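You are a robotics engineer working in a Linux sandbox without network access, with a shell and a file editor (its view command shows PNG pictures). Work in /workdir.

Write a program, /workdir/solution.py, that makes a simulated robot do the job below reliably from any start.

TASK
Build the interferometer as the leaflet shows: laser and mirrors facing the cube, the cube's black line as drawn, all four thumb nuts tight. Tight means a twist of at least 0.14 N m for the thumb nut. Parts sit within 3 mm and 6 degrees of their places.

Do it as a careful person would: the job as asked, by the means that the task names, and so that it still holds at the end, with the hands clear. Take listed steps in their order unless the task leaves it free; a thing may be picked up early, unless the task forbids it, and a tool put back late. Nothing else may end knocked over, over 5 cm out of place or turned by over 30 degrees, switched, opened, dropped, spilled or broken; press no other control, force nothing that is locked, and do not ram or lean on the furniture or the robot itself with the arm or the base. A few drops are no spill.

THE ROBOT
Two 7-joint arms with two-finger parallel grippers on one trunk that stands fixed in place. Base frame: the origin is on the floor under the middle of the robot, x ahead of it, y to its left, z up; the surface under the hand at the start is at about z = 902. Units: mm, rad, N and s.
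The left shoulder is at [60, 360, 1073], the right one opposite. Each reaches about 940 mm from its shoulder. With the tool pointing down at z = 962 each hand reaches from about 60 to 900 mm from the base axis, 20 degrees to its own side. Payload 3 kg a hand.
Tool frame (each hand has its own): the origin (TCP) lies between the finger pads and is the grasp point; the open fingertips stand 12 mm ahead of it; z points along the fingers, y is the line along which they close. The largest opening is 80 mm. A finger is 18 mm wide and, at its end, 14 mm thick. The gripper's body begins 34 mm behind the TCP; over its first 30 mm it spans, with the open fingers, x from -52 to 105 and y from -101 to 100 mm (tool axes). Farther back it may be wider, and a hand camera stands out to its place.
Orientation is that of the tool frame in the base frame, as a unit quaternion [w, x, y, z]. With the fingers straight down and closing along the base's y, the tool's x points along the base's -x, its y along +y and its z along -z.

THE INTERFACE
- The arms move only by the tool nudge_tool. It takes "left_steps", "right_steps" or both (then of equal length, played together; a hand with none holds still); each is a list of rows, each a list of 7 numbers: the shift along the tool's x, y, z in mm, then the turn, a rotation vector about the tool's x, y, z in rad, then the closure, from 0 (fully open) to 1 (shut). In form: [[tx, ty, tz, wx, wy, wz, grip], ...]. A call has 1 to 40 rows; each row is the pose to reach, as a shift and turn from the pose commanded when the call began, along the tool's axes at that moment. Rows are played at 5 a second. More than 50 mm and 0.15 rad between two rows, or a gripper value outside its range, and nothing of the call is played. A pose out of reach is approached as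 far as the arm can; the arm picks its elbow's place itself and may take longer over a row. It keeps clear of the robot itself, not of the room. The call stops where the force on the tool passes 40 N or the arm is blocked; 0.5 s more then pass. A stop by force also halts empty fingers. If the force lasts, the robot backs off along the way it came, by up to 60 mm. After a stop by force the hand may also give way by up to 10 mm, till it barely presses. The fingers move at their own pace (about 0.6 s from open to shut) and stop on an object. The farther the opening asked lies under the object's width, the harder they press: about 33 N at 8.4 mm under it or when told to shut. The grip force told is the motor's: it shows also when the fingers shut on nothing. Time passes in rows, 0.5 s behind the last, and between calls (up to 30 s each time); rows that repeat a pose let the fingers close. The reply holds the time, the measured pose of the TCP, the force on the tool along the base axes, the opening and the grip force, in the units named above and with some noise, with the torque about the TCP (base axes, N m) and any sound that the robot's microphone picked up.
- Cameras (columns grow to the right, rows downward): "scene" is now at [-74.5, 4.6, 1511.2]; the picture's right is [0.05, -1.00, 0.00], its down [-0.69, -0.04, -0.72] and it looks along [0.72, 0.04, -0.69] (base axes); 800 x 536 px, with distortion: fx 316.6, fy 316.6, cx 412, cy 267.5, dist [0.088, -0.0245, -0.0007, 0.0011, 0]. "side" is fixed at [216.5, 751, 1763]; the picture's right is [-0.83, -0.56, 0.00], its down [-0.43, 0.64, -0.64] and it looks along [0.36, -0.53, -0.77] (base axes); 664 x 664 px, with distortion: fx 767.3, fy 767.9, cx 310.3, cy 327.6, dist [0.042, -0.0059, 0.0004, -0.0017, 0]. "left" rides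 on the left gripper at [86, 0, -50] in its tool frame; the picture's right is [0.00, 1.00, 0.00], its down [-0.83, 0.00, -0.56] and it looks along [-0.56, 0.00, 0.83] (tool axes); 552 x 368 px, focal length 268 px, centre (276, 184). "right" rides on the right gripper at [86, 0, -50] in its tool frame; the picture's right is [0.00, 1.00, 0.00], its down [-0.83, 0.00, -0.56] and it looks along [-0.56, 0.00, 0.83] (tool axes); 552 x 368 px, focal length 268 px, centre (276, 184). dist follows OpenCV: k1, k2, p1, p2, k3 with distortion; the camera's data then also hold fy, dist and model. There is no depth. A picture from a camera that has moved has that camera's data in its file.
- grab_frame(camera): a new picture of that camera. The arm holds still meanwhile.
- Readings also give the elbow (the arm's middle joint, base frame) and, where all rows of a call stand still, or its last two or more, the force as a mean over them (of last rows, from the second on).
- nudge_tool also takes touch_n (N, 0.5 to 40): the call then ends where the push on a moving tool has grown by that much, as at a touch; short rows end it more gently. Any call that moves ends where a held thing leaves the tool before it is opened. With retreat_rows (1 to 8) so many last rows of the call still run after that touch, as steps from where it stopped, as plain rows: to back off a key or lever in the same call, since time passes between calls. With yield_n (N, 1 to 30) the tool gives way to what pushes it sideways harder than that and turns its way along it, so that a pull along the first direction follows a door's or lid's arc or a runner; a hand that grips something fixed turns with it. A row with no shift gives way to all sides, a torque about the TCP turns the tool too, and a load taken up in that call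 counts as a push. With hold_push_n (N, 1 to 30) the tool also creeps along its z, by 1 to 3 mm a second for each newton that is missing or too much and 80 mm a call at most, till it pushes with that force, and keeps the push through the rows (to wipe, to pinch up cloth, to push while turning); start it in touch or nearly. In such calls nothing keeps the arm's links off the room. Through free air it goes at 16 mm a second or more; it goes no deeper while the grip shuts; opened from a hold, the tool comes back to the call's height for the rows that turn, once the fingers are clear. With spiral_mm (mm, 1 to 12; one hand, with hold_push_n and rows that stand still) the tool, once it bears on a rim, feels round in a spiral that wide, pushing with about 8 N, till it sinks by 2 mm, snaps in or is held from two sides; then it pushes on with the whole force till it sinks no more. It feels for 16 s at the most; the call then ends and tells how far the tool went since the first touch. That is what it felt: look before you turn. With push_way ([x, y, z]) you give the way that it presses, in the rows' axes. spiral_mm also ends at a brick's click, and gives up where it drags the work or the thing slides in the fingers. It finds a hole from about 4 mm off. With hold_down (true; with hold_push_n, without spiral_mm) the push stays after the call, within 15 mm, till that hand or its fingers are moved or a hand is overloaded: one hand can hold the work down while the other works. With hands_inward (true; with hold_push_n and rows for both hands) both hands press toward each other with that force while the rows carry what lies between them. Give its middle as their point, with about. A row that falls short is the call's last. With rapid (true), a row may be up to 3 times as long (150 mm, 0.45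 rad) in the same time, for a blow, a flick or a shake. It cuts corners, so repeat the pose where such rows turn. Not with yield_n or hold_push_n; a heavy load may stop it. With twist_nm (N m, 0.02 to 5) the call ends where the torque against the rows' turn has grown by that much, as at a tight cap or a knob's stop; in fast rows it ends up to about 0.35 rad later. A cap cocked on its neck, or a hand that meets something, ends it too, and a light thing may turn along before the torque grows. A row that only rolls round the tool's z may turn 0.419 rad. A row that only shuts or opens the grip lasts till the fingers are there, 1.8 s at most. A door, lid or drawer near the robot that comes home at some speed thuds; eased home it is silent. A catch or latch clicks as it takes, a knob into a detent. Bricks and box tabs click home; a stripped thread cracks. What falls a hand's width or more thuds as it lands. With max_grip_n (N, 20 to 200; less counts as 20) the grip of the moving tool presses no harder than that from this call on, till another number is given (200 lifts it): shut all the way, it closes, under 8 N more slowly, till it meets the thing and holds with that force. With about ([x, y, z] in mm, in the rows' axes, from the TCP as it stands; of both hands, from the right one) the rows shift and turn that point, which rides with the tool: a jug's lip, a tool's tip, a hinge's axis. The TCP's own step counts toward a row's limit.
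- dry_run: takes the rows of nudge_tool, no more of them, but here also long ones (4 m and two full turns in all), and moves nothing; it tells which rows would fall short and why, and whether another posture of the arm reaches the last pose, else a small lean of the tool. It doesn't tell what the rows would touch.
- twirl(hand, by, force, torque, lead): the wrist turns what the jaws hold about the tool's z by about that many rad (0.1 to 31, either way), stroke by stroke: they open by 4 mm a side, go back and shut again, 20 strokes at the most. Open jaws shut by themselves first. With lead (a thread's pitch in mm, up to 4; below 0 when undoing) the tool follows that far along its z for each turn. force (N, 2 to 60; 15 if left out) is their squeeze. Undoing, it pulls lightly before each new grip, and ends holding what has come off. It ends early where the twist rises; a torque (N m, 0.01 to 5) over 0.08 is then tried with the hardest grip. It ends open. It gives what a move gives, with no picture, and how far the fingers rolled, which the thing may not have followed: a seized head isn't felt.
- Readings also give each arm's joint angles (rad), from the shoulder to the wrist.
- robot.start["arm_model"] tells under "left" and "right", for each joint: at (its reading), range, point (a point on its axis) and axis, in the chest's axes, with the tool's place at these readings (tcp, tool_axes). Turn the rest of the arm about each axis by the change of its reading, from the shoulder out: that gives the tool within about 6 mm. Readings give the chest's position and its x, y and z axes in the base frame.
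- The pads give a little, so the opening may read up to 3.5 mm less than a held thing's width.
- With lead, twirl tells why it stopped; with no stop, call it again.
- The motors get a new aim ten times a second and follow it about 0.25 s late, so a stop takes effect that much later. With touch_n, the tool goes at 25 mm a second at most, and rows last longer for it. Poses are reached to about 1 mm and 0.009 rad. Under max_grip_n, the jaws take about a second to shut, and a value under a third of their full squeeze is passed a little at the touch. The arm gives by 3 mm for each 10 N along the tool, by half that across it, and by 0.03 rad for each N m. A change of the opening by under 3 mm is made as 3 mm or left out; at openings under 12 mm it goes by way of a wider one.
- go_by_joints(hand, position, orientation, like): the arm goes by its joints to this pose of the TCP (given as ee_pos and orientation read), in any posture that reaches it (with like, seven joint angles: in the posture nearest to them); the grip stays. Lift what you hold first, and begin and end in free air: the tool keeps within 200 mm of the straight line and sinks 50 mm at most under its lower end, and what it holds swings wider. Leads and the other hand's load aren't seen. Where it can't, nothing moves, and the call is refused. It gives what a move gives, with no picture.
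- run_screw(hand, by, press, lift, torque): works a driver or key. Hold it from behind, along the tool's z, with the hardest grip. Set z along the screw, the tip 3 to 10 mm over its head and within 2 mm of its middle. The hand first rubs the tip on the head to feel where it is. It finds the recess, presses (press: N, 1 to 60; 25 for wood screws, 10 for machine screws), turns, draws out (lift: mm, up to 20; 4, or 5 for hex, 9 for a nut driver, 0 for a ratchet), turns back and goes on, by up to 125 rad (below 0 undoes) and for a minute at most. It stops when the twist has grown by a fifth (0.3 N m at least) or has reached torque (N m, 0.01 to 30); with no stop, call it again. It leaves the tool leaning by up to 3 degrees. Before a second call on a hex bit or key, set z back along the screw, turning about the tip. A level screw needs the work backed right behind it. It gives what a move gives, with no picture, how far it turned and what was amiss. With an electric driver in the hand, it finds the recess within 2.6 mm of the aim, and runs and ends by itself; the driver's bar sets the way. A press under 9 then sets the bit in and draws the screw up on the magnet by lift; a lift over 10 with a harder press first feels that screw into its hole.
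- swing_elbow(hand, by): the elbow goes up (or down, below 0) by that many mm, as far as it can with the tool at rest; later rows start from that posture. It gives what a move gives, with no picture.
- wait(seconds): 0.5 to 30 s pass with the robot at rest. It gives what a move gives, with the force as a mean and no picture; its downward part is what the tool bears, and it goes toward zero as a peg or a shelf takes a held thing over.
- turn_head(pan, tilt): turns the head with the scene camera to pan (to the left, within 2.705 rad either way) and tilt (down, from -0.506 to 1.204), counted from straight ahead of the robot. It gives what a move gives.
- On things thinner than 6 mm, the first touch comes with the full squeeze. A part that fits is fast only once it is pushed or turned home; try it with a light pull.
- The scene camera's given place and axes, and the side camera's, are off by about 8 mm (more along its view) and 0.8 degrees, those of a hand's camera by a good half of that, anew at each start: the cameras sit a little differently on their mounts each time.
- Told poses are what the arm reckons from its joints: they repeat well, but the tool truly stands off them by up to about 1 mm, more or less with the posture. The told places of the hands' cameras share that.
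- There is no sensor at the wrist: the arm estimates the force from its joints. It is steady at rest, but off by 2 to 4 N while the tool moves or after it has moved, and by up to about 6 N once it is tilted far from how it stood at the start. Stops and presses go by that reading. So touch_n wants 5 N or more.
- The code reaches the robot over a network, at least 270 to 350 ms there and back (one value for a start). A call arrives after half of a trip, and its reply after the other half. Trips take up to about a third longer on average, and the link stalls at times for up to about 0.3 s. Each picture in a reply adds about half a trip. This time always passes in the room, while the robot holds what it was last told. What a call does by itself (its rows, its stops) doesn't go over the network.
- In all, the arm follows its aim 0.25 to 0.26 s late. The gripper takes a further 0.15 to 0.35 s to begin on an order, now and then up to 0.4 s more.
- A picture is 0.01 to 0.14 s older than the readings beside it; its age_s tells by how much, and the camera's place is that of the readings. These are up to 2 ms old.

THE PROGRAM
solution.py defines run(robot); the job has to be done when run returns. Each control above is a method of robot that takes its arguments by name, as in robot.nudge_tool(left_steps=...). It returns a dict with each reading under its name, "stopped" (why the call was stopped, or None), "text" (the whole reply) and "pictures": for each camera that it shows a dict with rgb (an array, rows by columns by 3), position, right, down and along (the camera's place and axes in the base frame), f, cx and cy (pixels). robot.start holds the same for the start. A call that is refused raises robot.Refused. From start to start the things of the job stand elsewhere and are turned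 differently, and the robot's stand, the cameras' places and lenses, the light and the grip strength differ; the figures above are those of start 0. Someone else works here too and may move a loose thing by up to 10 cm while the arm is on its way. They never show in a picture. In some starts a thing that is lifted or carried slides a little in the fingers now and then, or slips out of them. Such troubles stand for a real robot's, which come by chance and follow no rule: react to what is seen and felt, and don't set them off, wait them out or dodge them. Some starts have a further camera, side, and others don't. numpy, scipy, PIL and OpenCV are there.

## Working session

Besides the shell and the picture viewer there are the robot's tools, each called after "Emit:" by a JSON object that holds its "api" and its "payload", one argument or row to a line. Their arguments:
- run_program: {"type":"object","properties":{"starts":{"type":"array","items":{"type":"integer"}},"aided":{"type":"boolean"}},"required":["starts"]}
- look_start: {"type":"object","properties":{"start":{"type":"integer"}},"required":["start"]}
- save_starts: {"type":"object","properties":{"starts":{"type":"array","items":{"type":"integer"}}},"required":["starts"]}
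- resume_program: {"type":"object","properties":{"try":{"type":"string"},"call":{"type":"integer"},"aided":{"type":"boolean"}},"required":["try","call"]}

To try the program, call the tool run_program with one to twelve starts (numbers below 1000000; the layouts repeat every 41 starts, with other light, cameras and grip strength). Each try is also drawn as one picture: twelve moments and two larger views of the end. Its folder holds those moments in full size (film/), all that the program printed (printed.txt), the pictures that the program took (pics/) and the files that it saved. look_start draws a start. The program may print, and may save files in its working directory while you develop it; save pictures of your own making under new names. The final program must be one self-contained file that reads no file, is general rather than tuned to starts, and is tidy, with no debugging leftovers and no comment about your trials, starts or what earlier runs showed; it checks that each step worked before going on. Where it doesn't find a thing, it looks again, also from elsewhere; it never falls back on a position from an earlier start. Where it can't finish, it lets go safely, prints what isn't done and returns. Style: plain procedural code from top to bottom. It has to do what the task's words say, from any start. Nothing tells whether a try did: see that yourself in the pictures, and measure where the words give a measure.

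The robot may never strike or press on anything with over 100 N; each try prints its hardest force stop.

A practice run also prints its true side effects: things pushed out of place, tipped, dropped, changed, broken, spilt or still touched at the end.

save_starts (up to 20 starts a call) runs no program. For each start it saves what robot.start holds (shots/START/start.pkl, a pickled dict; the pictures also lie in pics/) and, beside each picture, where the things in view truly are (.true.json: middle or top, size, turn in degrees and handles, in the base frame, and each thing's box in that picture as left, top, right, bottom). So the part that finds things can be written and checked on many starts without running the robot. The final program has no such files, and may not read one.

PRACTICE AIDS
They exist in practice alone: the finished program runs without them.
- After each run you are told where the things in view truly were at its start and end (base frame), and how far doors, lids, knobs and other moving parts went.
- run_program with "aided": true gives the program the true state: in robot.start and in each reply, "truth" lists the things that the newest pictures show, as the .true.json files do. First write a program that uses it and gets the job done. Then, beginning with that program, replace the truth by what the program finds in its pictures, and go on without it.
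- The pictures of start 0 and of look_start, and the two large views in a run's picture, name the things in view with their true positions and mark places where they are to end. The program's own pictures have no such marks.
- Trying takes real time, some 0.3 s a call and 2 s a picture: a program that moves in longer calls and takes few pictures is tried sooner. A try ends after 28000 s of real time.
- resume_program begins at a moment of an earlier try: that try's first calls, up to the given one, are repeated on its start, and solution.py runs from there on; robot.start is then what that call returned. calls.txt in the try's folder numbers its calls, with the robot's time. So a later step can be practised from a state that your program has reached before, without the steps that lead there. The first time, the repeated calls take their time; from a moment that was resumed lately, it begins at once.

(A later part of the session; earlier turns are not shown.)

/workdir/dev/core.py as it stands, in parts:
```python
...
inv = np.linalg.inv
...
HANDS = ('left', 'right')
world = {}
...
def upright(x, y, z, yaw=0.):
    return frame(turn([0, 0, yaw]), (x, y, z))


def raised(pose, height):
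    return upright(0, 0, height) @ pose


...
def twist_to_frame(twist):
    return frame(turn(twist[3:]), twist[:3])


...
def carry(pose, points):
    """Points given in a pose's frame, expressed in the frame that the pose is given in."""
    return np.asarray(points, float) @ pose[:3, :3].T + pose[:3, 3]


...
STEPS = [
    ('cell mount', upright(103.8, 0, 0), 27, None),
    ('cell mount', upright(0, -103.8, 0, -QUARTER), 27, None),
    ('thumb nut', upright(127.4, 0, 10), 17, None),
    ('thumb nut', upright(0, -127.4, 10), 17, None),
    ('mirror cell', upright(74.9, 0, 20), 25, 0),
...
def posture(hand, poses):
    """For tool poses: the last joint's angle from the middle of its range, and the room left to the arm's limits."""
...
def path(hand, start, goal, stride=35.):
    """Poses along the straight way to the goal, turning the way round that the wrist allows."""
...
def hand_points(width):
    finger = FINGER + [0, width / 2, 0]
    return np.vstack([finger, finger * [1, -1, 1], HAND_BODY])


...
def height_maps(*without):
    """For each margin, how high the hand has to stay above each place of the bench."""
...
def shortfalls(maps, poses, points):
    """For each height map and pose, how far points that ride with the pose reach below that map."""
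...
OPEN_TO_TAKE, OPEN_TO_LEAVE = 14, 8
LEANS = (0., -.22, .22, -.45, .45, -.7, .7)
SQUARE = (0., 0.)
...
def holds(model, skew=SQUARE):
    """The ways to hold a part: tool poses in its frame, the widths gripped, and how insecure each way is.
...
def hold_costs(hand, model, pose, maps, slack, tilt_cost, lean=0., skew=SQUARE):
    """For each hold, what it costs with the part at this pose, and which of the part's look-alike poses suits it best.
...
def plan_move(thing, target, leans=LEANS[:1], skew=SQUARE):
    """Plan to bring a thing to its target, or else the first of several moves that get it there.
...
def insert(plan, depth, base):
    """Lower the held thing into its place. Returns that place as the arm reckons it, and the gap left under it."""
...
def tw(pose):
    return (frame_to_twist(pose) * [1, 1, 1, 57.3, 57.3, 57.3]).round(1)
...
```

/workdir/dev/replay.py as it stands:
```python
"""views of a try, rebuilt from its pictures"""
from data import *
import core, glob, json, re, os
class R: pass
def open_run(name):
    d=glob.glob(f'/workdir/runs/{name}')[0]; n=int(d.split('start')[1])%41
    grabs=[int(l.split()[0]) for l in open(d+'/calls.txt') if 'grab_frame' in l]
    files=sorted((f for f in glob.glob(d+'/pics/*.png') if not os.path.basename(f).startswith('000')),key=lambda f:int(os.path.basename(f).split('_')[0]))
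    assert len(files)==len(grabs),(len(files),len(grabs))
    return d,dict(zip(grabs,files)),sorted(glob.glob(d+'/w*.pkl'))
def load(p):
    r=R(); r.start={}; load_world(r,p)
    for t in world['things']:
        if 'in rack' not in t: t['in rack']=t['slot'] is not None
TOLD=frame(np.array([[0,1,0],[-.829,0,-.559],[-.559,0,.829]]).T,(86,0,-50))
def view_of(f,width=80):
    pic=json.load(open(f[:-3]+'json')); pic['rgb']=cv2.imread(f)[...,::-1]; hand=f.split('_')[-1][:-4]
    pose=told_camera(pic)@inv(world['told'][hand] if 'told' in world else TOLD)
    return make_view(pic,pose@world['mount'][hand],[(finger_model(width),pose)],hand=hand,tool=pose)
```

```bash
cd /workdir; grep -v "^  fit\|^  held\|^  target\|^   lower\|^  gap\|twirl\|strokes" runs/047_start31/log.txt | cut -c1-170 | tail -32; echo ======; grep -v "^  fit\|^  target\|^   lower\|twirl\|strokes" runs/047_start38/log.txt | cut -c1-170 | awk '/^10 clamp|TROUBLE \(10/{p=1} p' | head -120; ls runs/047_start31/w* runs/047_start38/w*
```

```text
  found cell mount 0.72 [ 253.  -269.9  -13.8    0.3   -0.5  -46.5]
  found cell mount 0.88 [-288.8  -61.8  -12.4   -0.4    0.3   79.7]
  ways 0.0 [-0.  0.  5. 31.] [31] green
  found laser head 1.02 [-227.8  370.7  -11.7   -0.1   -0.4   63.8]
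  found laser riser 0.96 [329.3 329.1 -13.1  -0.4  -0.2  87.7]
  found thumb nut 0.8 [ -34.3 -320.9  -10.7   -1.2    0.2    5.8]
  found thumb nut 0.88 [ -11.6 -397.3  -11.    -0.7   -2.7   -4.9]
  found thumb nut 0.8 [-173.5  -43.2  -13.1   -0.4    2.1   -0.1]
  found lens holder 0.96 [-276.9  219.   -12.1   -0.4    0.3   38.3]
  found thumb nut 0.75 [-217.7 -393.3  -11.9   -0.6   -1.1   -0.1]
  found viewing screen 0.93 [-126.   464.6  -10.8   -0.7   -2.1   35.7]
  ways 0.0 [ 7.  7. 80. 80.] [80] white
  found splitter cube 0.89 [-226.5   67.4  -11.9   -0.4    0.3  -84.4]
0 cell mount right True 0.7 40.0 [ 6.5  0.  14.6] tilts [0. 0.]  
1 cell mount right True 1.46 18.0 [-28.7   14.28  45.97] tilts [8. 8.]  
2 thumb nut left True 0.61 22.0 [-3.  0. 18.] tilts [2. 0.]  
3 thumb nut right True 0.58 22.0 [-3.  0. 18.] tilts [1. 0.]  
4 mirror cell right True 0.4 9.0 [ 0.  0. 43.] tilts [1. 0.]  
  ways 8.0 [-0. -0.  0.  8.] [8] red
5 mirror cell right True 0.44 9.0 [ 0.  0. 43.] tilts [1. 0.]  
  ways 8.0 [-0. -0.  0.  8.] [8] red
6 prism table left False 2.29 33.0 [ 0.  0. 19.] tilts [0. 0.]  
6 prism table right True 2.06 33.0 [  0.   -26.83  18.38] tilts [37. 38.]  
7 splitter cube right True 0.43 25.4 [-0.    0.   21.05] tilts [0. 0.]  
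  ways 8.0 [ 0.  0. 21. 29.] [29] white
TROUBLE (8,): no laser riser can be taken 470 [-78.3 363.8 321.9] [  0.    0.5 109.3]
  found laser riser 0.99 [329.4 329.4 -13.4  -0.2  -0.3  87.7]
TROUBLE (8,): no laser riser can be taken 478 [233.9 327.3 233.5] [ -75.4 -451.9  323.3]
  found laser riser 0.99 [329.2 329.4 -13.2  -0.2  -0.2  87.7]
TROUBLE (8,): no laser riser can be taken 484 [234.5 328.2 233.9] [ -75.4 -451.9  323.3]
  found laser riser 0.98 [329.4 329.5 -13.4  -0.2  -0.2  87.6]
TROUBLE (8,): no laser riser can be taken 490 [234.5 327.5 234.2] [ -75.4 -451.9  323.3]
======
10 clamp bridge left False 2.07 71.94 [ 2.46 -0.87 35.48] tilts [62. 60.]  0.32
  held 63.7 0.83 91.0 [-0.1 -0.1 -0.2 -0.   0.  -0. ]
10 clamp bridge left True 0.33 62.0 [ 0.   0.  27.4] tilts [1. 0.]  
TROUBLE (10,): no free way for the left hand 503 [127.8 346.   86.2] [-130.7 -440.1  320.6]
10 clamp bridge left True 0.38 62.0 [ 0.   0.  27.4] tilts [1. 0.]  
TROUBLE (10,): no free way for the left hand 504 [127.2 346.4 130.4] [-130.7 -440.2  320.6]
10 clamp bridge left True 0.73 62.0 [-0.   0.  27.4] tilts [1. 0.]  
TROUBLE (10,): no free way for the left hand 504 [127.2 346.4 130.4] [-130.7 -440.2  320.6]
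10 clamp bridge left True 0.78 62.0 [-0.   0.  27.4] tilts [1. 0.]  
TROUBLE (10,): no free way for the left hand 504 [127.2 346.4 130.4] [-130.7 -440.2  320.6]
10 clamp bridge left True 0.81 18.0 [  0.  -29.   27.4] tilts [1. 0.]  
TROUBLE (10,): no free way for the left hand 504 [127.2 346.4 130.4] [-130.7 -440.2  320.6]
10 clamp bridge left True 0.84 18.0 [ 0.  29.  27.4] tilts [1. 0.]  
TROUBLE (10,): no free way for the left hand 504 [127.2 346.4 130.4] [-130.7 -440.2  320.6]
10 clamp bridge left True 0.86 18.0 [  0.  -29.   27.4] tilts [1. 0.]  
TROUBLE (10,): no free way for the left hand 504 [127.2 346.4 130.4] [-130.7 -440.2  320.6]
10 clamp bridge left True 0.89 18.0 [ 0.  29.  27.4] tilts [1. 0.]  
TROUBLE (10,): no free way for the left hand 504 [127.2 346.4 130.4] [-130.7 -440.2  320.6]
10 clamp bridge left True 1.13 62.0 [-0.   0.  27.4] tilts [1. 0.]  
TROUBLE (10,): no free way for the left hand 504 [127.2 346.4 130.4] [-130.7 -440.2  320.6]
10 clamp bridge left True 1.18 62.0 [-0.   0.  27.4] tilts [1. 0.]  
TROUBLE (10,): no free way for the left hand 504 [127.2 346.4 130.4] [-130.7 -440.2  320.6]
10 clamp bridge left True 1.21 18.0 [  0.  -29.   27.4] tilts [1. 0.]  
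TROUBLE (10,): no free way for the left hand 504 [127.2 346.4 130.4] [-130.7 -440.2  320.6]
10 clamp bridge left True 1.24 18.0 [ 0.  29.  27.4] tilts [1. 0.]  
TROUBLE (10,): no free way for the left hand 504 [127.2 346.4 130.4] [-130.7 -440.2  320.6]
10 clamp bridge left True 1.26 18.0 [  0.  -29.   27.4] tilts [1. 0.]  
TROUBLE (10,): no free way for the left hand 504 [127.2 346.4 130.4] [-130.7 -440.2  320.6]
10 clamp bridge left True 1.29 18.0 [ 0.  29.  27.4] tilts [1. 0.]  
TROUBLE (10,): no free way for the left hand 504 [127.2 346.4 130.4] [-130.7 -440.2  320.6]
10 clamp bridge left False 1.18 18.0 [  0.   -20.48  28.77] tilts [22. 23.]  
TROUBLE (10,): no free way for the left hand 504 [127.2 346.4 130.4] [-130.7 -440.2  320.6]
10 clamp bridge left False 1.23 18.0 [  0.   -18.19  28.77] tilts [23. 22.]  
  held 17.8 0.86 54.0 [-0.2 -0.2  0.1  0.  -0.  -0.2]
10 clamp bridge left True 0.31 62.0 [ 0.   0.  27.4] tilts [0. 0.]  
  held 61.8 0.84 158.0 [-0.2 -0.2 -0.  -0.2  0.1  0.3]
  held 61.8 0.92 155.0 [ 0.  -0.  -0.3 -0.   0.6  0. ]
  held 61.8 0.95 155.0 [-0.  -0.   0.  -0.   0.1 -0.1]
  SPIRAL 27.66 stopped in row 2 (left hand): it sank and bears again, or is held from two sides; the commanded pose is now the measured one [-0.18 -0.52 27.4 ] [-0.5  0.3
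  gap 0.16 [-1.5, -1.0, 0.5]
11 thumb nut right True 1.09 22.0 [ 3.39  0.   17.97] tilts [8. 7.]  
  held 21.1 0.58 100.0 [-0.2  0.2  0.1 -0.1 -0.2 -0. ]
  held 21.1 0.66 99.0 [-0.1 -0.1  0.   0.  -0.2  0. ]
  held 21.1 0.68 99.0 [-0.2 -0.   0.  -0.1 -0.2  0. ]
  SPIRAL 15.59 stopped in row 2 (right hand): it sank and bears again, or is held from two sides; the commanded pose is now the measured one [ 0.5  -0.44  9.8 ] [-0.7  0.
  gap 5.69 [-1.5, 0.3, 1.8]
12 thumb nut right True 0.73 22.0 [-3.  0. 18.] tilts [2. 0.]  
  held 21.1 0.6 101.0 [-0.3  0.3  0.  -0.  -0.  -0. ]
  held 21.1 0.4 101.0 [-0.2  0.1  0.1 -0.   0.2 -0. ]
  held 21.1 0.64 101.0 [-0.1  0.  -0.9 -0.   5.3 -0. ]
  held 21.1 0.79 101.0 [-2.1  0.1  0.2 -0.1  4.7 -0. ]
  held 21.1 0.77 101.0 [-2.1  0.1  0.2 -0.1  4.7 -0. ]
  held 21.1 0.73 101.0 [-3.9  0.1  2.2 -0.  -0.5 -0. ]
  held 21.1 0.58 103.0 [-6.1 -0.1  3.3  0.1 -1.6  0. ]
  held 21.1 0.64 102.0 [-6.1  0.1  2.3 -0.   3.7 -0. ]
  held 21.1 0.68 101.0 [-2.1  0.1  1.2 -0.  -0.1 -0. ]
  SLID 94 0.79 [-2.1  0.1  0.2 -0.1  4.7 -0. ]
  held 21.1 0.71 101.0 [ 0.1 -0.   0.  -0.   0.1  0. ]
  gap 5.43 [-1.0, 1.7, 2.6]
13 lens holder left True 0.64 48.0 [ 0.39  0.   39.14] tilts [3. 7.]  
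  held 47.8 0.79 283.0 [-0.4 -0.2  0.1  0.1  0.3 -0.2]
  held 47.8 0.87 283.0 [-0.3 -0.   0.1  0.   0.4  0.1]
  held 47.8 0.82 283.0 [-0.1  0.   0.1  0.1 -0.2 -0. ]
  gap -1.24 [-1.4, 1.5, -0.2]
14 lens cell right True 0.43 9.0 [ 0.  0. 43.] tilts [0. 0.]  
  held 8.6 0.81 81.0 [ 0.4  0.4  0.   0.3 -0.1  0. ]
  held 8.6 0.75 112.0 [-0.1 -0.  -0.1  0.1  0.7  0. ]
  held 8.6 0.76 112.0 [ 0.   0.  -0.1 -0.2 -0.1  0. ]
  SPIRAL 24.36 None [ 0.09 -0.72  2.69] [-0.3 -1.  21.7 -1.  -0.3  0.3]
  gap 18.16 [-3.9, 1.2, 4.2]
  held 8.6 0.55 114.0 [ 0.1  0.   0.2 -0.1 -0.1 -0. ]
  held 8.6 0.58 112.0 [-0.   0.  -0.2 -0.2 -2.8  0. ]
  held 8.6 0.52 96.0 [-0.2  0.  -8.9  0.  -6.7  0. ]
  held 8.6 0.53 90.0 [-2.4 -0.1 -8.8  0.2 -2.2 -0.1]
  held 8.6 0.53 90.0 [-2.9 -0.1 -8.4  0.1 -1.8 -0. ]
  held 8.6 0.52 90.0 [-6.2  0.  -3.  -0.1  7.5  0.1]
  held 8.6 0.59 70.0 [-3.8 -0.1 -8.7  0.1  0.9 -0.1]
  held 8.6 0.56 70.0 [-6.  -0.1 -4.6 -0.1 12.4 -0. ]
  SLID 108 0.59 [ 0.1  0.   0.2 -0.1 -0.1 -0. ]
  held 8.6 0.55 114.0 [ 0.   0.   0.1 -0.1 -0.1 -0. ]
  SPIRAL 19.26 None [ 2.66 -2.76  5.54] [-2.   1.7 13.6 -1.1 -0.4 -0. ]
  gap 13.66 [-2.6, 1.3, 4.7]
  held 8.6 0.6 114.0 [-0.  -0.1 -0.   0.  -0.1 -0. ]
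  held 8.6 0.52 114.0 [ 0.2 -0.   0.1  0.1 -0.1 -0.1]
  SPIRAL 17.07 None [-1.13 -2.28  6.22] [-1.5 -3.1 10.9 -1.9 -0.4 -0.8]
  gap 11.47 [-1.4, -1.0, 6.2]
TROUBLE (14,): the lens cell does not go into its place 862 [-128.   414.4  321.8] [ 2.9 64.3 99.8]
  ways 8.0 [-0. -0.  0.  8.] [8] blue
14 lens cell left True 0.42 9.0 [ 0.  0. 43.] tilts [1. 0.]  
  held 8.1 0.34 102.0 [ 1.3  0.2  0.  -0.   1.2  0. ]
  held 8.1 0.36 102.0 [ 0.2 -0.   0.2 -0.   0.2 -0. ]
  held 8.1 0.28 102.0 [-0.   0.1 -0.1 -0.2  0.2  0.1]
  held 8.1 0.32 102.0 [-0.   0.1 -0.1 -0.1  2.2  0.2]
  held 8.1 0.47 71.0 [ -5.2   0.2  22.7  -0.1 -28.3   0.1]
  held 8.1 0.45 57.0 [ -5.7   0.    6.1  -0.  -34.2   0. ]
  held 8.1 0.58 103.0 [-0.2  0.4 33.2 -0.2  1.9  0.1]
  held 8.1 0.56 109.0 [-4.9  0.5 37.2 -0.3 -2.7  0.1]
  held 8.1 0.53 67.0 [ -5.2   0.2  22.9  -0.1 -31.9   0.1]
  held 8.1 0.57 116.0 [-4.7  0.4 34.1 -0.4 -7.6  0. ]
  SLID 115 0.58 [-0.2  0.4 33.2 -0.2  1.9  0.1]
TROUBLE (14,): the lens cell slipped out of the fingers 890 [-2.8 65.2 53.1] [-130.8 -439.8  320.8]
  at seat 0.16 False [-0.9 64.3 28.2  1.2 -0.2 90. ]
  ways 0.0 [-32. -32.  -6.  -6.] [-6] blue
  found lens cell 0.77 [-106.2   53.3   -8.1   -2.   -90.5   -2.2]
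14 lens cell left False 1.37 42.7 [-12.59  -0.14   9.95] tilts [7. 8.]  0.12
  held 39.4 0.24 183.0 [ 0.  -0.1  0.   0.   0.1 -0.1]
TROUBLE (14,): the lens cell is not where it should be 917 [-170.1 -137.4   64. ] [-130.8 -439.8  320.8]
  ways 0.0 [-31. -31. -26. -26.] [-31] blue
  found lens cell 0.76 [-176.4  -91.6   -7.8   64.8   72.   -62.7]
14 lens cell right False 0.84 42.7 [12.1  -0.14 26.99] tilts [1. 3.]  0.12
  held 39.4 0.35 176.0 [-0.8 -0.  -0.   0.1  0.1 -0. ]
  ways 8.0 [-12. -11. -11.  -4.] [-4] blue
TROUBLE (14,): no lens cell can be taken 943 [-128.9  413.4  321.2] [ -80.6 -254.6   65.1]
  ways 0.0 [-53. -53. -46. -46.] [-46] blue
  found lens cell 0.74 [-100.7 -238.5   -6.3  105.7  -37.1  105.6]
14 lens cell right False 1.08 42.7 [12.1  -0.14 26.99] tilts [2. 3.]  0.12
  held 39.4 0.33 178.0 [ 0.2 -0.5 -0.   0.3  0.  -0.2]
  ways 8.0 [-11. -11. -11.  -3.] [-3] blue
TROUBLE (14,): no lens cell can be taken 979 [-129.2  414.1  321.6] [-201.4   30.3   62.6]
  ways 0.0 [-41. -41. -14. -14.] [-14] blue
runs/047_start31/w0052_0.pkl
runs/047_start31/w0077_1.pkl
runs/047_start31/w0107_2.pkl
runs/047_start31/w0134_2.pkl
runs/047_start31/w0213_3.pkl
runs/047_start31/w0234_3.pkl
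runs/047_start31/w0333_4.pkl
runs/047_start31/w0377_5.pkl
runs/047_start31/w0399_6.pkl
runs/047_start31/w0424_6.pkl
runs/047_start31/w0449_7.pkl
runs/047_start31/w0470_8.pkl
runs/047_start31/w0471_8.pkl
runs/047_start31/w0478_8.pkl
runs/047_start31/w0484_8.pkl
runs/047_start38/w0048_0.pkl
runs/047_start38/w0070_1.pkl
runs/047_start38/w0073_1.pkl
runs/047_start38/w0107_2.pkl
runs/047_start38/w0145_2.pkl
runs/047_start38/w0222_3.pkl
runs/047_start38/w0247_3.pkl
runs/047_start38/w0326_4.pkl
runs/047_start38/w0348_5.pkl
runs/047_start38/w0378_6.pkl
runs/047_start38/w0405_7.pkl
runs/047_start38/w0430_8.pkl
runs/047_start38/w0462_9.pkl
runs/047_start38/w0486_10.pkl
runs/047_start38/w0503_10.pkl
runs/047_start38/w0504_10.pkl
runs/047_start38/w0529_10.pkl
runs/047_start38/w0565_11.pkl
runs/047_start38/w0605_11.pkl
runs/047_start38/w0692_12.pkl
runs/047_start38/w0718_12.pkl
runs/047_start38/w0783_13.pkl
runs/047_start38/w0812_14.pkl
runs/047_start38/w0870_14.pkl
runs/047_start38/w0893_14.pkl
runs/047_start38/w0918_14.pkl
runs/047_start38/w0943_14.pkl
runs/047_start38/w0944_14.pkl
runs/047_start38/w0979_14.pkl
runs/047_start38/w0980_14.pkl
runs/047_start38/w1005_14.pkl
```

```bash
cd /workdir; grep -n "" runs/047_start38/log.txt | awk '/^[0-9]+:14 lens cell right True/{p=1} p' | cut -c1-170 | grep -v "  held" | head -80; ls runs/047_start38/k1[0-3]*; cat dev/mont.py
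```

```text
325:14 lens cell right True 0.43 9.0 [ 0.  0. 43.] tilts [0. 0.]  
326:  fit 104 0.96 114.0 [ 1.   0.3 -0.1  0.9 -1.  -0.3]
327:  fit 105 0.84 193.0 [-0.6  0.9  0.6  0.5  0.8 -0.3]
331:  target 107 0.98 245.0 [ 0.66  0.64 -0.62] [ 0.1 -0.5 -0.  -0.  -0.  -0. ]
332:   lower stopped in row 7 (right hand): the force on the tool changed by as much as was asked; the commanded pose now lies on the row's line, as far along as the tool
333:  SPIRAL 24.36 None [ 0.09 -0.72  2.69] [-0.3 -1.  21.7 -1.  -0.3  0.3]
334:   lower stopped in row 7 (right hand): the force on the tool changed by as much as was asked; the commanded pose now lies on the row's line, as far along as the tool
335:  gap 18.16 [-3.9, 1.2, 4.2]
344:  SLID 108 0.59 [ 0.1  0.   0.2 -0.1 -0.1 -0. ]
346:  target 109 0.98 244.0 [ 0.93  0.53 -0.68] [-0.  -0.6 -0.   0.  -0.1 -1.6]
347:   lower stopped in row 11 (right hand): the force on the tool changed by as much as was asked; the commanded pose now lies on the row's line, as far along as the too
348:  SPIRAL 19.26 None [ 2.66 -2.76  5.54] [-2.   1.7 13.6 -1.1 -0.4 -0. ]
349:   lower stopped in row 6 (right hand): the force on the tool changed by as much as was asked; the commanded pose now lies on the row's line, as far along as the tool
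350:  gap 13.66 [-2.6, 1.3, 4.7]
353:  target 110 0.98 245.0 [ 0.65  0.42 -0.36] [ 0.2 -0.4 -0.  -0.  -0.  -1. ]
354:   lower stopped in row 12 (right hand): the force on the tool changed by as much as was asked; the commanded pose now lies on the row's line, as far along as the too
355:  SPIRAL 17.07 None [-1.13 -2.28  6.22] [-1.5 -3.1 10.9 -1.9 -0.4 -0.8]
356:   lower stopped in row 5 (right hand): the force on the tool changed by as much as was asked; the commanded pose now lies on the row's line, as far along as the tool
357:  gap 11.47 [-1.4, -1.0, 6.2]
358:TROUBLE (14,): the lens cell does not go into its place 862 [-128.   414.4  321.8] [ 2.9 64.3 99.8]
359:   lower stopped in row 20 (right hand): the force on the tool changed by as much as was asked; the commanded pose now lies on the row's line, as far along as the too
360:  fit 111 0.45 148.0 [-0.6  0.8 -0.2  0.   1.2 -2.7]
361:  fit 111 0.51 148.0 [-2.3 -0.9  0.2 -0.2  2.8 -3.3]
362:  fit 111 0.43 148.0 [-2.1 -1.3  0.1 -0.9  2.6 -3.5]
363:  fit 111 0.41 148.0 [-0.3 -0.2 -0.9  1.1 -0.6  0. ]
364:  fit 111 0.57 148.0 [-0.2  0.  -0.6  0.9 -1.   0.8]
365:  fit 111 0.52 148.0 [-1.3 -0.9 -0.7  2.3  0.   0.5]
366:  ways 8.0 [-0. -0.  0.  8.] [8] blue
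367:14 lens cell left True 0.42 9.0 [ 0.  0. 43.] tilts [1. 0.]  
368:  fit 112 0.43 148.0 [ 1.2  0.7  0.   0.4 -1.5  1.3]
369:  fit 113 0.35 258.0 [ 0.3  0.5 -0.2  0.6 -0.1  0.5]
380:  SLID 115 0.58 [-0.2  0.4 33.2 -0.2  1.9  0.1]
381:  target 116 0.99 250.0 [-0.07 -0.    0.86] [ 0.3 -0.2  0.  -0.   0.  -1. ]
382:   lower stopped in row 15 (left hand): the force on the tool changed by as much as was asked; the commanded pose now lies on the row's line, as far along as the tool
383:TROUBLE (14,): the lens cell slipped out of the fingers 890 [-2.8 65.2 53.1] [-130.8 -439.8  320.8]
384:  at seat 0.16 False [-0.9 64.3 28.2  1.2 -0.2 90. ]
385:  ways 0.0 [-32. -32.  -6.  -6.] [-6] blue
386:  found lens cell 0.77 [-106.2   53.3   -8.1   -2.   -90.5   -2.2]
387:14 lens cell left False 1.37 42.7 [-12.59  -0.14   9.95] tilts [7. 8.]  0.12
388:  fit 118 0.68 168.0 [ 0.4  0.3 -0.8  0.  -0.4  0.5]
389:  fit 119 0.71 372.0 [-0.3 -0.2 -0.1  0.1 -0.1 -0.2]
391:  fit 121 0.46 199.0 [ 0.9 -0.3  1.  -5.3 -0.9  2.2]
392:  fit 121 0.32 168.0 [-3.8  0.7  1.  -1.4  5.2 -1.7]
393:  fit 121 0.33 186.0 [ 0.1 -0.8  1.8 -2.   1.5 -2.5]
394:  fit 121 0.4 186.0 [ 0.6 -3.6  3.  -6.9 -1.1 -2.7]
395:  fit 121 0.2 204.0 [-1.1 -1.   0.6 -2.3  1.3  0.1]
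396:  fit 121 0.2 204.0 [-1.8 -0.2  1.2 -0.7  2.1 -1.5]
397:TROUBLE (14,): the lens cell is not where it should be 917 [-170.1 -137.4   64. ] [-130.8 -439.8  320.8]
398:  ways 0.0 [-31. -31. -26. -26.] [-31] blue
399:  found lens cell 0.76 [-176.4  -91.6   -7.8   64.8   72.   -62.7]
400:14 lens cell right False 0.84 42.7 [12.1  -0.14 26.99] tilts [1. 3.]  0.12
401:  fit 123 0.74 204.0 [-1.1  0.1 -0.5 -0.1  0.1 -0.9]
402:  fit 124 0.7 408.0 [ 0.9  0.2  0.2 -0.1 -0.1 -0.6]
404:   lower stopped in row 20 (right hand): the force on the tool changed by as much as was asked; the commanded pose now lies on the row's line, as far along as the too
405:  fit 126 0.79 204.0 [-2.4  4.1 -1.4  7.3  1.1  0.3]
406:  fit 126 0.54 204.0 [ 0.9  2.5 -1.3  5.3 -7.8 -0.8]
407:  fit 126 0.38 204.0 [-1.7  0.8  1.2  2.6  3.1  8. ]
408:  fit 126 0.35 204.0 [-0.5 -1.7  2.6 -0.6  1.4  5.1]
409:  fit 126 0.28 204.0 [ 0.6 -2.1  1.2 -1.9  0.   3.8]
410:  fit 126 0.21 204.0 [ 0.6 -0.8  0.3 -1.3 -1.2  2.9]
411:  ways 8.0 [-12. -11. -11.  -4.] [-4] blue
412:TROUBLE (14,): no lens cell can be taken 943 [-128.9  413.4  321.2] [ -80.6 -254.6   65.1]
413:  ways 0.0 [-53. -53. -46. -46.] [-46] blue
414:  found lens cell 0.74 [-100.7 -238.5   -6.3  105.7  -37.1  105.6]
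415:14 lens cell right False 1.08 42.7 [12.1  -0.14 26.99] tilts [2. 3.]  0.12
416:  fit 128 0.69 204.0 [-0.9 -0.1  0.7  0.2 -0.6 -0.3]
417:  fit 129 0.64 408.0 [-0.5  0.1  0.2 -0.1  1.3 -0.5]
419:   lower stopped in row 20 (right hand): the force on the tool changed by as much as was asked; the commanded pose now lies on the row's line, as far along as the too
420:  fit 131 0.74 204.0 [-1.9  2.3 -0.5  5.1  0.2  0.1]
421:  fit 131 0.45 204.0 [-2.1  1.9  1.4  3.5  1.4 -2.5]
422:  fit 131 0.42 204.0 [-4.8  1.5  0.   1.4  4.7 -7.2]
423:  fit 131 0.32 204.0 [-0.5 -0.6 -1.   1.1  2.   0.6]
424:  fit 131 0.4 204.0 [ 1.6 -1.5 -2.   0.4 -0.7 -1. ]
425:  fit 131 0.33 204.0 [ 0.7 -1.8 -1.  -3.2 -1.1 -5.9]
426:  ways 8.0 [-11. -11. -11.  -3.] [-3] blue
427:TROUBLE (14,): no lens cell can be taken 979 [-129.2  414.1  321.6] [-201.4   30.3   62.6]
428:  ways 0.0 [-41. -41. -14. -14.] [-14] blue
429:  found lens cell 0.79 [-197.6    1.5   -8.3  -66.7  -71.4  -64.9]
430:14 lens cell left False 1.04 42.7 [12.1  -0.14 26.99] tilts [2. 3.]  0.12
431:  fit 133 0.77 204.0 [-0.4 -0.4 -0.9 -0.2  0.2 -0.5]
runs/047_start38/k100_fit.jpg
runs/047_start38/k101_held.jpg
runs/047_start38/k102_above.jpg
runs/047_start38/k103_fit.jpg
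runs/047_start38/k104_fit.jpg
runs/047_start38/k105_fit.jpg
runs/047_start38/k106_held.jpg
runs/047_start38/k107_above.jpg
runs/047_start38/k108_slid.jpg
runs/047_start38/k109_above.jpg
runs/047_start38/k110_above.jpg
runs/047_start38/k111_fit.jpg
runs/047_start38/k112_fit.jpg
runs/047_start38/k113_fit.jpg
runs/047_start38/k114_held.jpg
runs/047_start38/k115_slid.jpg
runs/047_start38/k116_above.jpg
runs/047_start38/k117_found.jpg
runs/047_start38/k118_fit.jpg
runs/047_start38/k119_fit.jpg
runs/047_start38/k120_held.jpg
runs/047_start38/k121_fit.jpg
runs/047_start38/k122_found.jpg
runs/047_start38/k123_fit.jpg
runs/047_start38/k124_fit.jpg
runs/047_start38/k125_held.jpg
runs/047_start38/k126_fit.jpg
runs/047_start38/k127_found.jpg
runs/047_start38/k128_fit.jpg
runs/047_start38/k129_fit.jpg
runs/047_start38/k130_held.jpg
runs/047_start38/k131_fit.jpg
runs/047_start38/k132_found.jpg
runs/047_start38/k133_fit.jpg
runs/047_start38/k134_fit.jpg
runs/047_start38/k135_held.jpg
runs/047_start38/k136_fit.jpg
import pickle, numpy as np, cv2, sys
def mont(ims, cols, out):
    while len(ims)%cols: ims.append(np.zeros_like(ims[0]))
    cv2.imwrite(out, np.vstack([np.hstack(ims[i:i+cols]) for i in range(0,len(ims),cols)]))
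def crop(p, half=100, z=2.4, gam=1., c=(276,184)):
    im=cv2.getRectSubPix(np.ascontiguousarray(p['rgb'][...,::-1]),(2*half,2*half),(float(c[0]),float(c[1])))
    im=(255*(im/255.)**gam).astype(np.uint8)
    return cv2.resize(im[::-1,::-1],None,fx=z,fy=z,interpolation=cv2.INTER_CUBIC)
```

```bash
cd /workdir/runs/047_start38; python3 -c "
import cv2,numpy as np
ims=[cv2.imread(f) for f in ['k103_fit.jpg','k107_above.jpg','k109_above.jpg','k110_above.jpg','k111_fit.jpg','k114_held.jpg']]
ims=[cv2.resize(i[200:700,280:830],None,fx=1.0,fy=1.0) for i in ims]
cv2.imwrite('/tmp/w/m.jpg',np.vstack([np.hstack(ims[:3]),np.hstack(ims[3:])]))
ims=[cv2.imread(f) for f in ['k117_found.jpg','k119_fit.jpg','k120_held.jpg','k121_fit.jpg','k122_found.jpg','k126_fit.jpg']]
ims=[cv2.resize(i[150:700,280:830],None,fx=1.0,fy=1.0) for i in ims]
cv2.imwrite('/tmp/w/m2.jpg',np.vstack([np.hstack(ims[:3]),np.hstack(ims[3:])]))"; sed -n 308,324p log.txt | cut -c1-170
```

```text
  twirl the twist at the wrist rose to the torque asked for 32.9 [ 0.5 -0.6 -0.3 -0.1 -0.2  3.1] 
  twirl the twist at the wrist rose to the torque asked for 32.9 [ 0.2 -0.8 -0.1 -0.1 -0.2  4.1] 
  fit 98 0.7 122.0 [ 0.1 -0.   1.1 -1.4  0.6 -0.1]
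13 lens holder left True 0.64 48.0 [ 0.39  0.   39.14] tilts [3. 7.]  
  fit 99 0.89 318.0 [ 0.2 -0.5 -0.2 -0.2 -0.5  0.2]
  fit 100 0.85 633.0 [-0.   0.1  0.3  0.2 -0.   0.2]
  held 47.8 0.79 283.0 [-0.4 -0.2  0.1  0.1  0.3 -0.2]
  held 47.8 0.87 283.0 [-0.3 -0.   0.1  0.   0.4  0.1]
  held 47.8 0.82 283.0 [-0.1  0.   0.1  0.1 -0.2 -0. ]
  target 102 0.99 178.0 [-0.12 -0.2   0.48] [-0.  0.  0.  0. -0. -0.]
  gap -1.24 [-1.4, 1.5, -0.2]
  fit 103 0.87 293.0 [-0.6  0.5 -1.   0.2  0.1  0.3]
  fit 103 0.66 315.0 [-2.   1.  -3.   1.4  3.9  1.2]
  fit 103 0.42 297.0 [-0.3  0.8  0.   1.7  1.8  1.6]
  fit 103 0.49 295.0 [ 1.2  1.2 -0.3  3.3 -0.   1.8]
  fit 103 0.43 294.0 [-1.   1.7 -0.7  4.4  2.3  2.7]
  fit 103 0.38 296.0 [ 0.7  1.6 -2.   4.6 -0.3  2.4]
```

View /tmp/w/m.jpg

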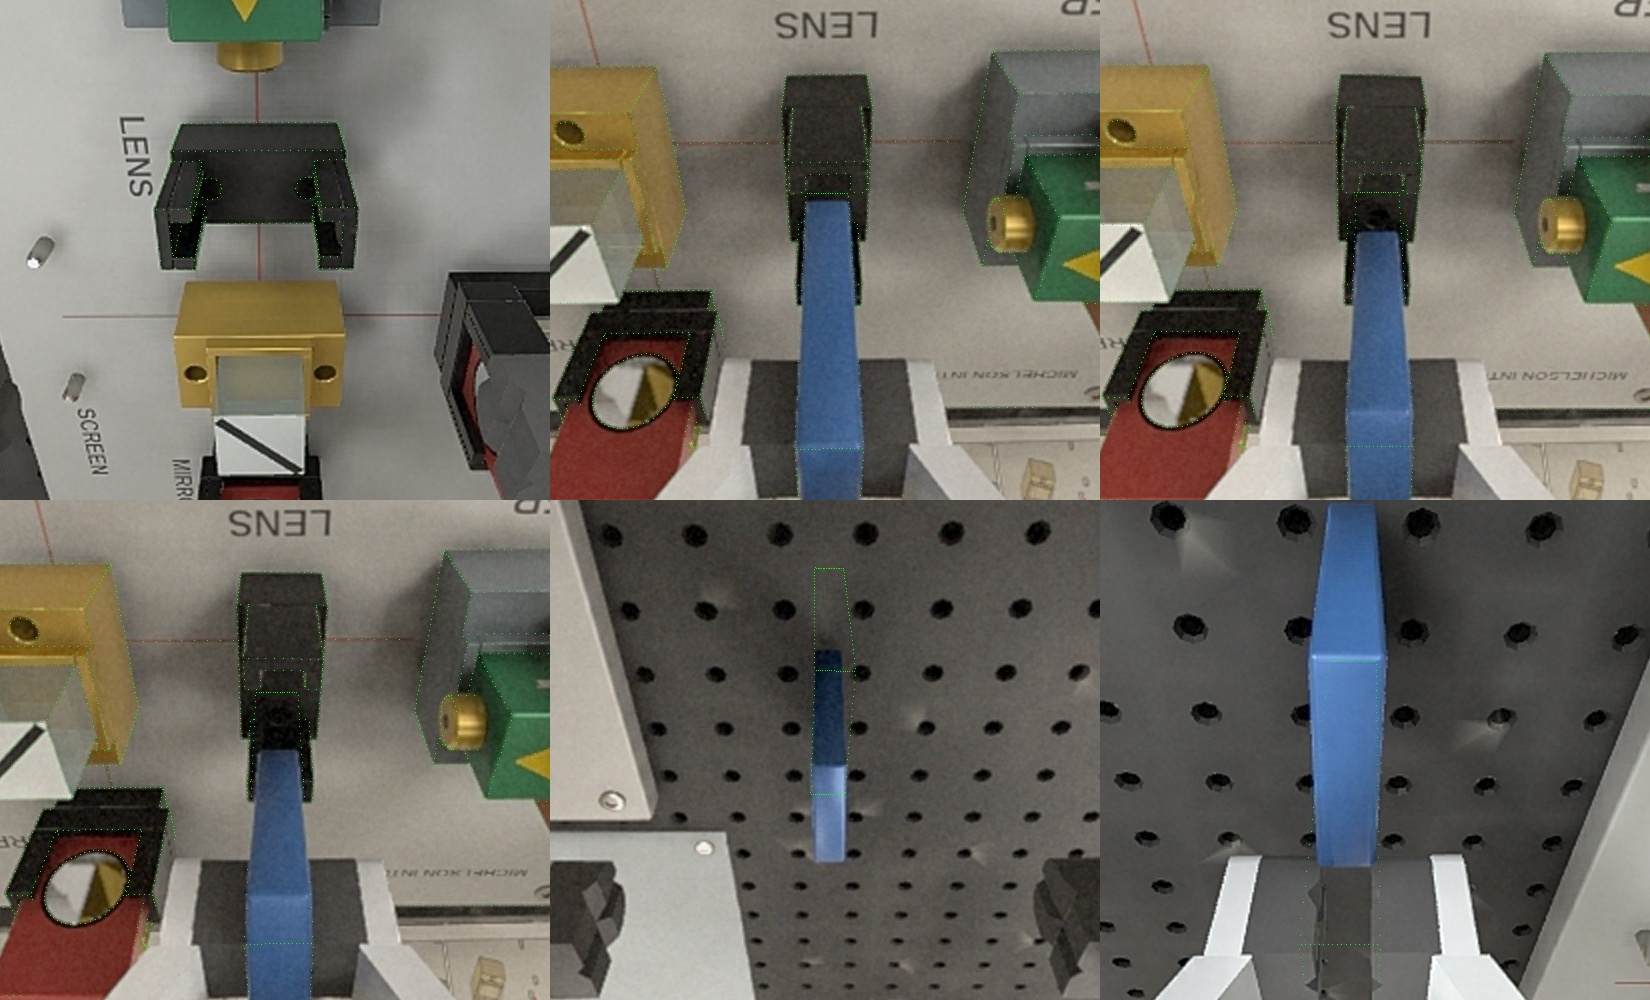

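View /tmp/w/m2.jpg

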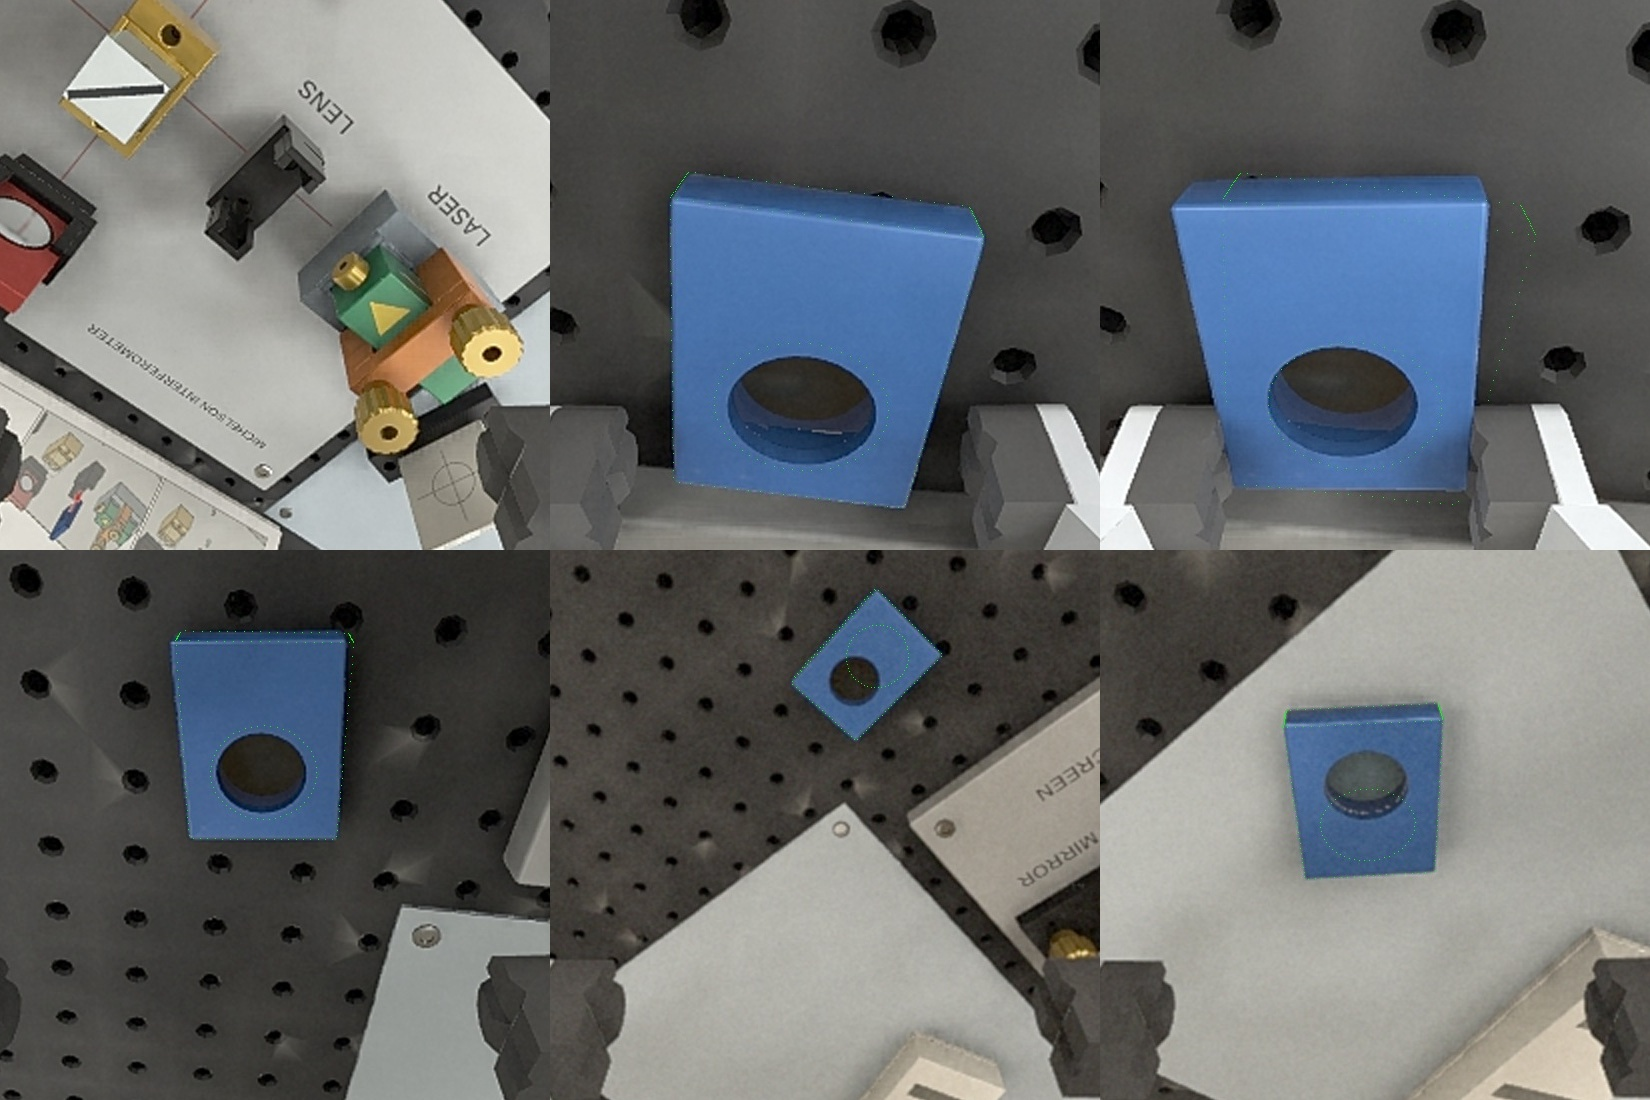

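```bash
cd /tmp/w; cat > b1.py <<'E'
import sys; sys.path.insert(0,'/workdir/dev')
from replay import *
import time
load('/workdir/runs/047_start38/w0943_14.pkl')
t=[t for t in world['things'] if t['kind']=='lens cell'][0]
m=t['model']; target=world['plate']@STEPS[14][1]
for v in [(-106.2,53.3,-8.1,-2.,-90.5,-2.2),(-176.4,-91.6,-7.8,64.8,72.,-62.7),(-100.7,-238.5,-6.3,105.7,-37.1,105.6),(-197.6,1.5,-8.3,-66.7,-71.4,-64.9)]:
    t['pose']=world['plate']@twist_to_frame(np.array(v)/[1,1,1,57.3,57.3,57.3])
    c=carry(inv(world['plate'])@t['pose'],m['corners'])
    print(v,'low',np.sort(c[:,2])[:4].round(2))
    maps=height_maps(t)
    for h in HANDS:
        c=hold_costs(h,m,t['pose'],maps,OPEN_TO_TAKE,.5)[0]; e=hold_costs(h,m,target,maps,OPEN_TO_LEAVE,1.5)[0]
        print('  ',h,np.isfinite(c).sum(),c.min(),np.isfinite(e).sum(),e.min())
    t0=time.time()
    for leans in (LEANS[:3],LEANS):
        p=plan_move(t,target,leans); print('   ',p['cost'],p.get('lean'),round(time.time()-t0))
E
python3 b1.py & 
cat > b2.py <<'E'
import sys; sys.path.insert(0,'/workdir/dev')
from replay import *
import time
load('/workdir/runs/047_start31/w0449_7.pkl')
t=[t for t in world['things'] if t['kind']=='laser riser'][0]
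m=t['model']; print(tw(inv(world['plate'])@t['pose']), tw(inv(world['plate'])@world['leaflet']))
maps=height_maps(t); hand='left'
for skew in [SQUARE]:
    tools,widths,_=holds(m,skew)
    poses=np.array([t['pose']@upright(0,0,0,np.pi*k)@x for k in range(2) for x in tools]); w=np.tile(widths,2)
    ok=(poses[:,2,2]<-np.cos(1.35))&(abs(poses[:,2,1])<.42); poses,w=poses[ok],w[ok]
    r=posture(hand,poses)[1]; r2=posture(hand,raised(poses,80))[1]
    short=np.array([shortfalls(maps[:1],p,hand_points(min(x+14,80)))[0,0] for p,x in zip(poses,w)])
    for k in np.argsort(np.maximum(short,-np.minimum(r,r2)))[:14]:
        print(w[k],(inv(t['pose'])@poses[k])[:3,3].round(1),poses[k][:3,2].round(2),poses[k][:3,0].round(2),r[k].round(1),r2[k].round(1),short[k].round(1))
E
python3 b2.py > b2.txt; wait; cat b2.txt
```

```text
(-106.2, 53.3, -8.1, -2.0, -90.5, -2.2) low [-13.13 -13.03 -12.65 -12.55]
   left 0 inf 902 0.08325261496897798
   right 0 inf 946 0.0775251918603259
    inf None 0
    inf None 1
(-176.4, -91.6, -7.8, 64.8, 72.0, -62.7) low [-13.13 -12.76 -12.21 -11.84]
   left 0 inf 902 0.08325261496897798
   right 0 inf 946 0.0775251918603259
    inf None 0
    inf None 1
(-100.7, -238.5, -6.3, 105.7, -37.1, 105.6) low [-11.32 -11.04 -10.83 -10.56]
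   left 0 inf 902 0.08325261496897798
   right 0 inf 946 0.0775251918603259
    inf None 0
    inf None 1
(-197.6, 1.5, -8.3, -66.7, -71.4, -64.9) low [-13.73 -13.16 -13.08 -12.52]
   left 0 inf 902 0.08325261496897798
   right 0 inf 946 0.0775251918603259
    inf None 0
    inf None 1
[329.3 329.1 -13.1  -0.4  -0.2  87.7] [188.9  43.7 -11.4  -0.1  -0.   -0.9]
59.0 [25.5  0.   5. ] [ 0.01 -0.   -1.  ] [ 0.04  1.   -0.  ] -55.3 -63.4 10.6
59.0 [25.5  0.   5. ] [ 0.01 -0.   -1.  ] [ 0.04  1.   -0.  ] -55.3 -63.4 10.6
59.0 [25.5  0.  10.5] [ 0.01 -0.   -1.  ] [ 0.04  1.   -0.  ] -55.6 -64.2 5.1
59.0 [25.5  0.  10.5] [ 0.01 -0.   -1.  ] [ 0.04  1.   -0.  ] -55.6 -64.2 5.1
59.0 [34.  0.  5.] [ 0.01 -0.   -1.  ] [ 0.04  1.   -0.  ] -56.3 -64.3 10.6
59.0 [34.  0.  5.] [ 0.01 -0.   -1.  ] [ 0.04  1.   -0.  ] -56.3 -64.3 10.6
59.0 [8.9 0.  5. ] [ 0.   -0.13 -0.99] [ 0.04  0.99 -0.13] -56.5 -64.5 11.7
59.0 [8.9 0.  5. ] [ 0.   -0.13 -0.99] [ 0.04  0.99 -0.13] -56.5 -64.5 11.7
59.0 [25.5  0.  14.6] [ 0.01 -0.   -1.  ] [ 0.04  1.   -0.  ] -55.8 -64.8 1.0
59.0 [25.5  0.  14.6] [ 0.01 -0.   -1.  ] [ 0.04  1.   -0.  ] -55.8 -64.8 1.0
59.0 [25.5  0.  16. ] [ 0.01 -0.   -1.  ] [ 0.04  1.   -0.  ] -55.9 -65.1 -0.4
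59.0 [25.5  0.  16. ] [ 0.01 -0.   -1.  ] [ 0.04  1.   -0.  ] -55.9 -65.1 -0.4
59.0 [34.   0.  10.5] [ 0.01 -0.   -1.  ] [ 0.04  1.   -0.  ] -56.5 -65.1 5.1
59.0 [34.   0.  10.5] [ 0.01 -0.   -1.  ] [ 0.04  1.   -0.  ] -56.5 -65.1 5.1
```

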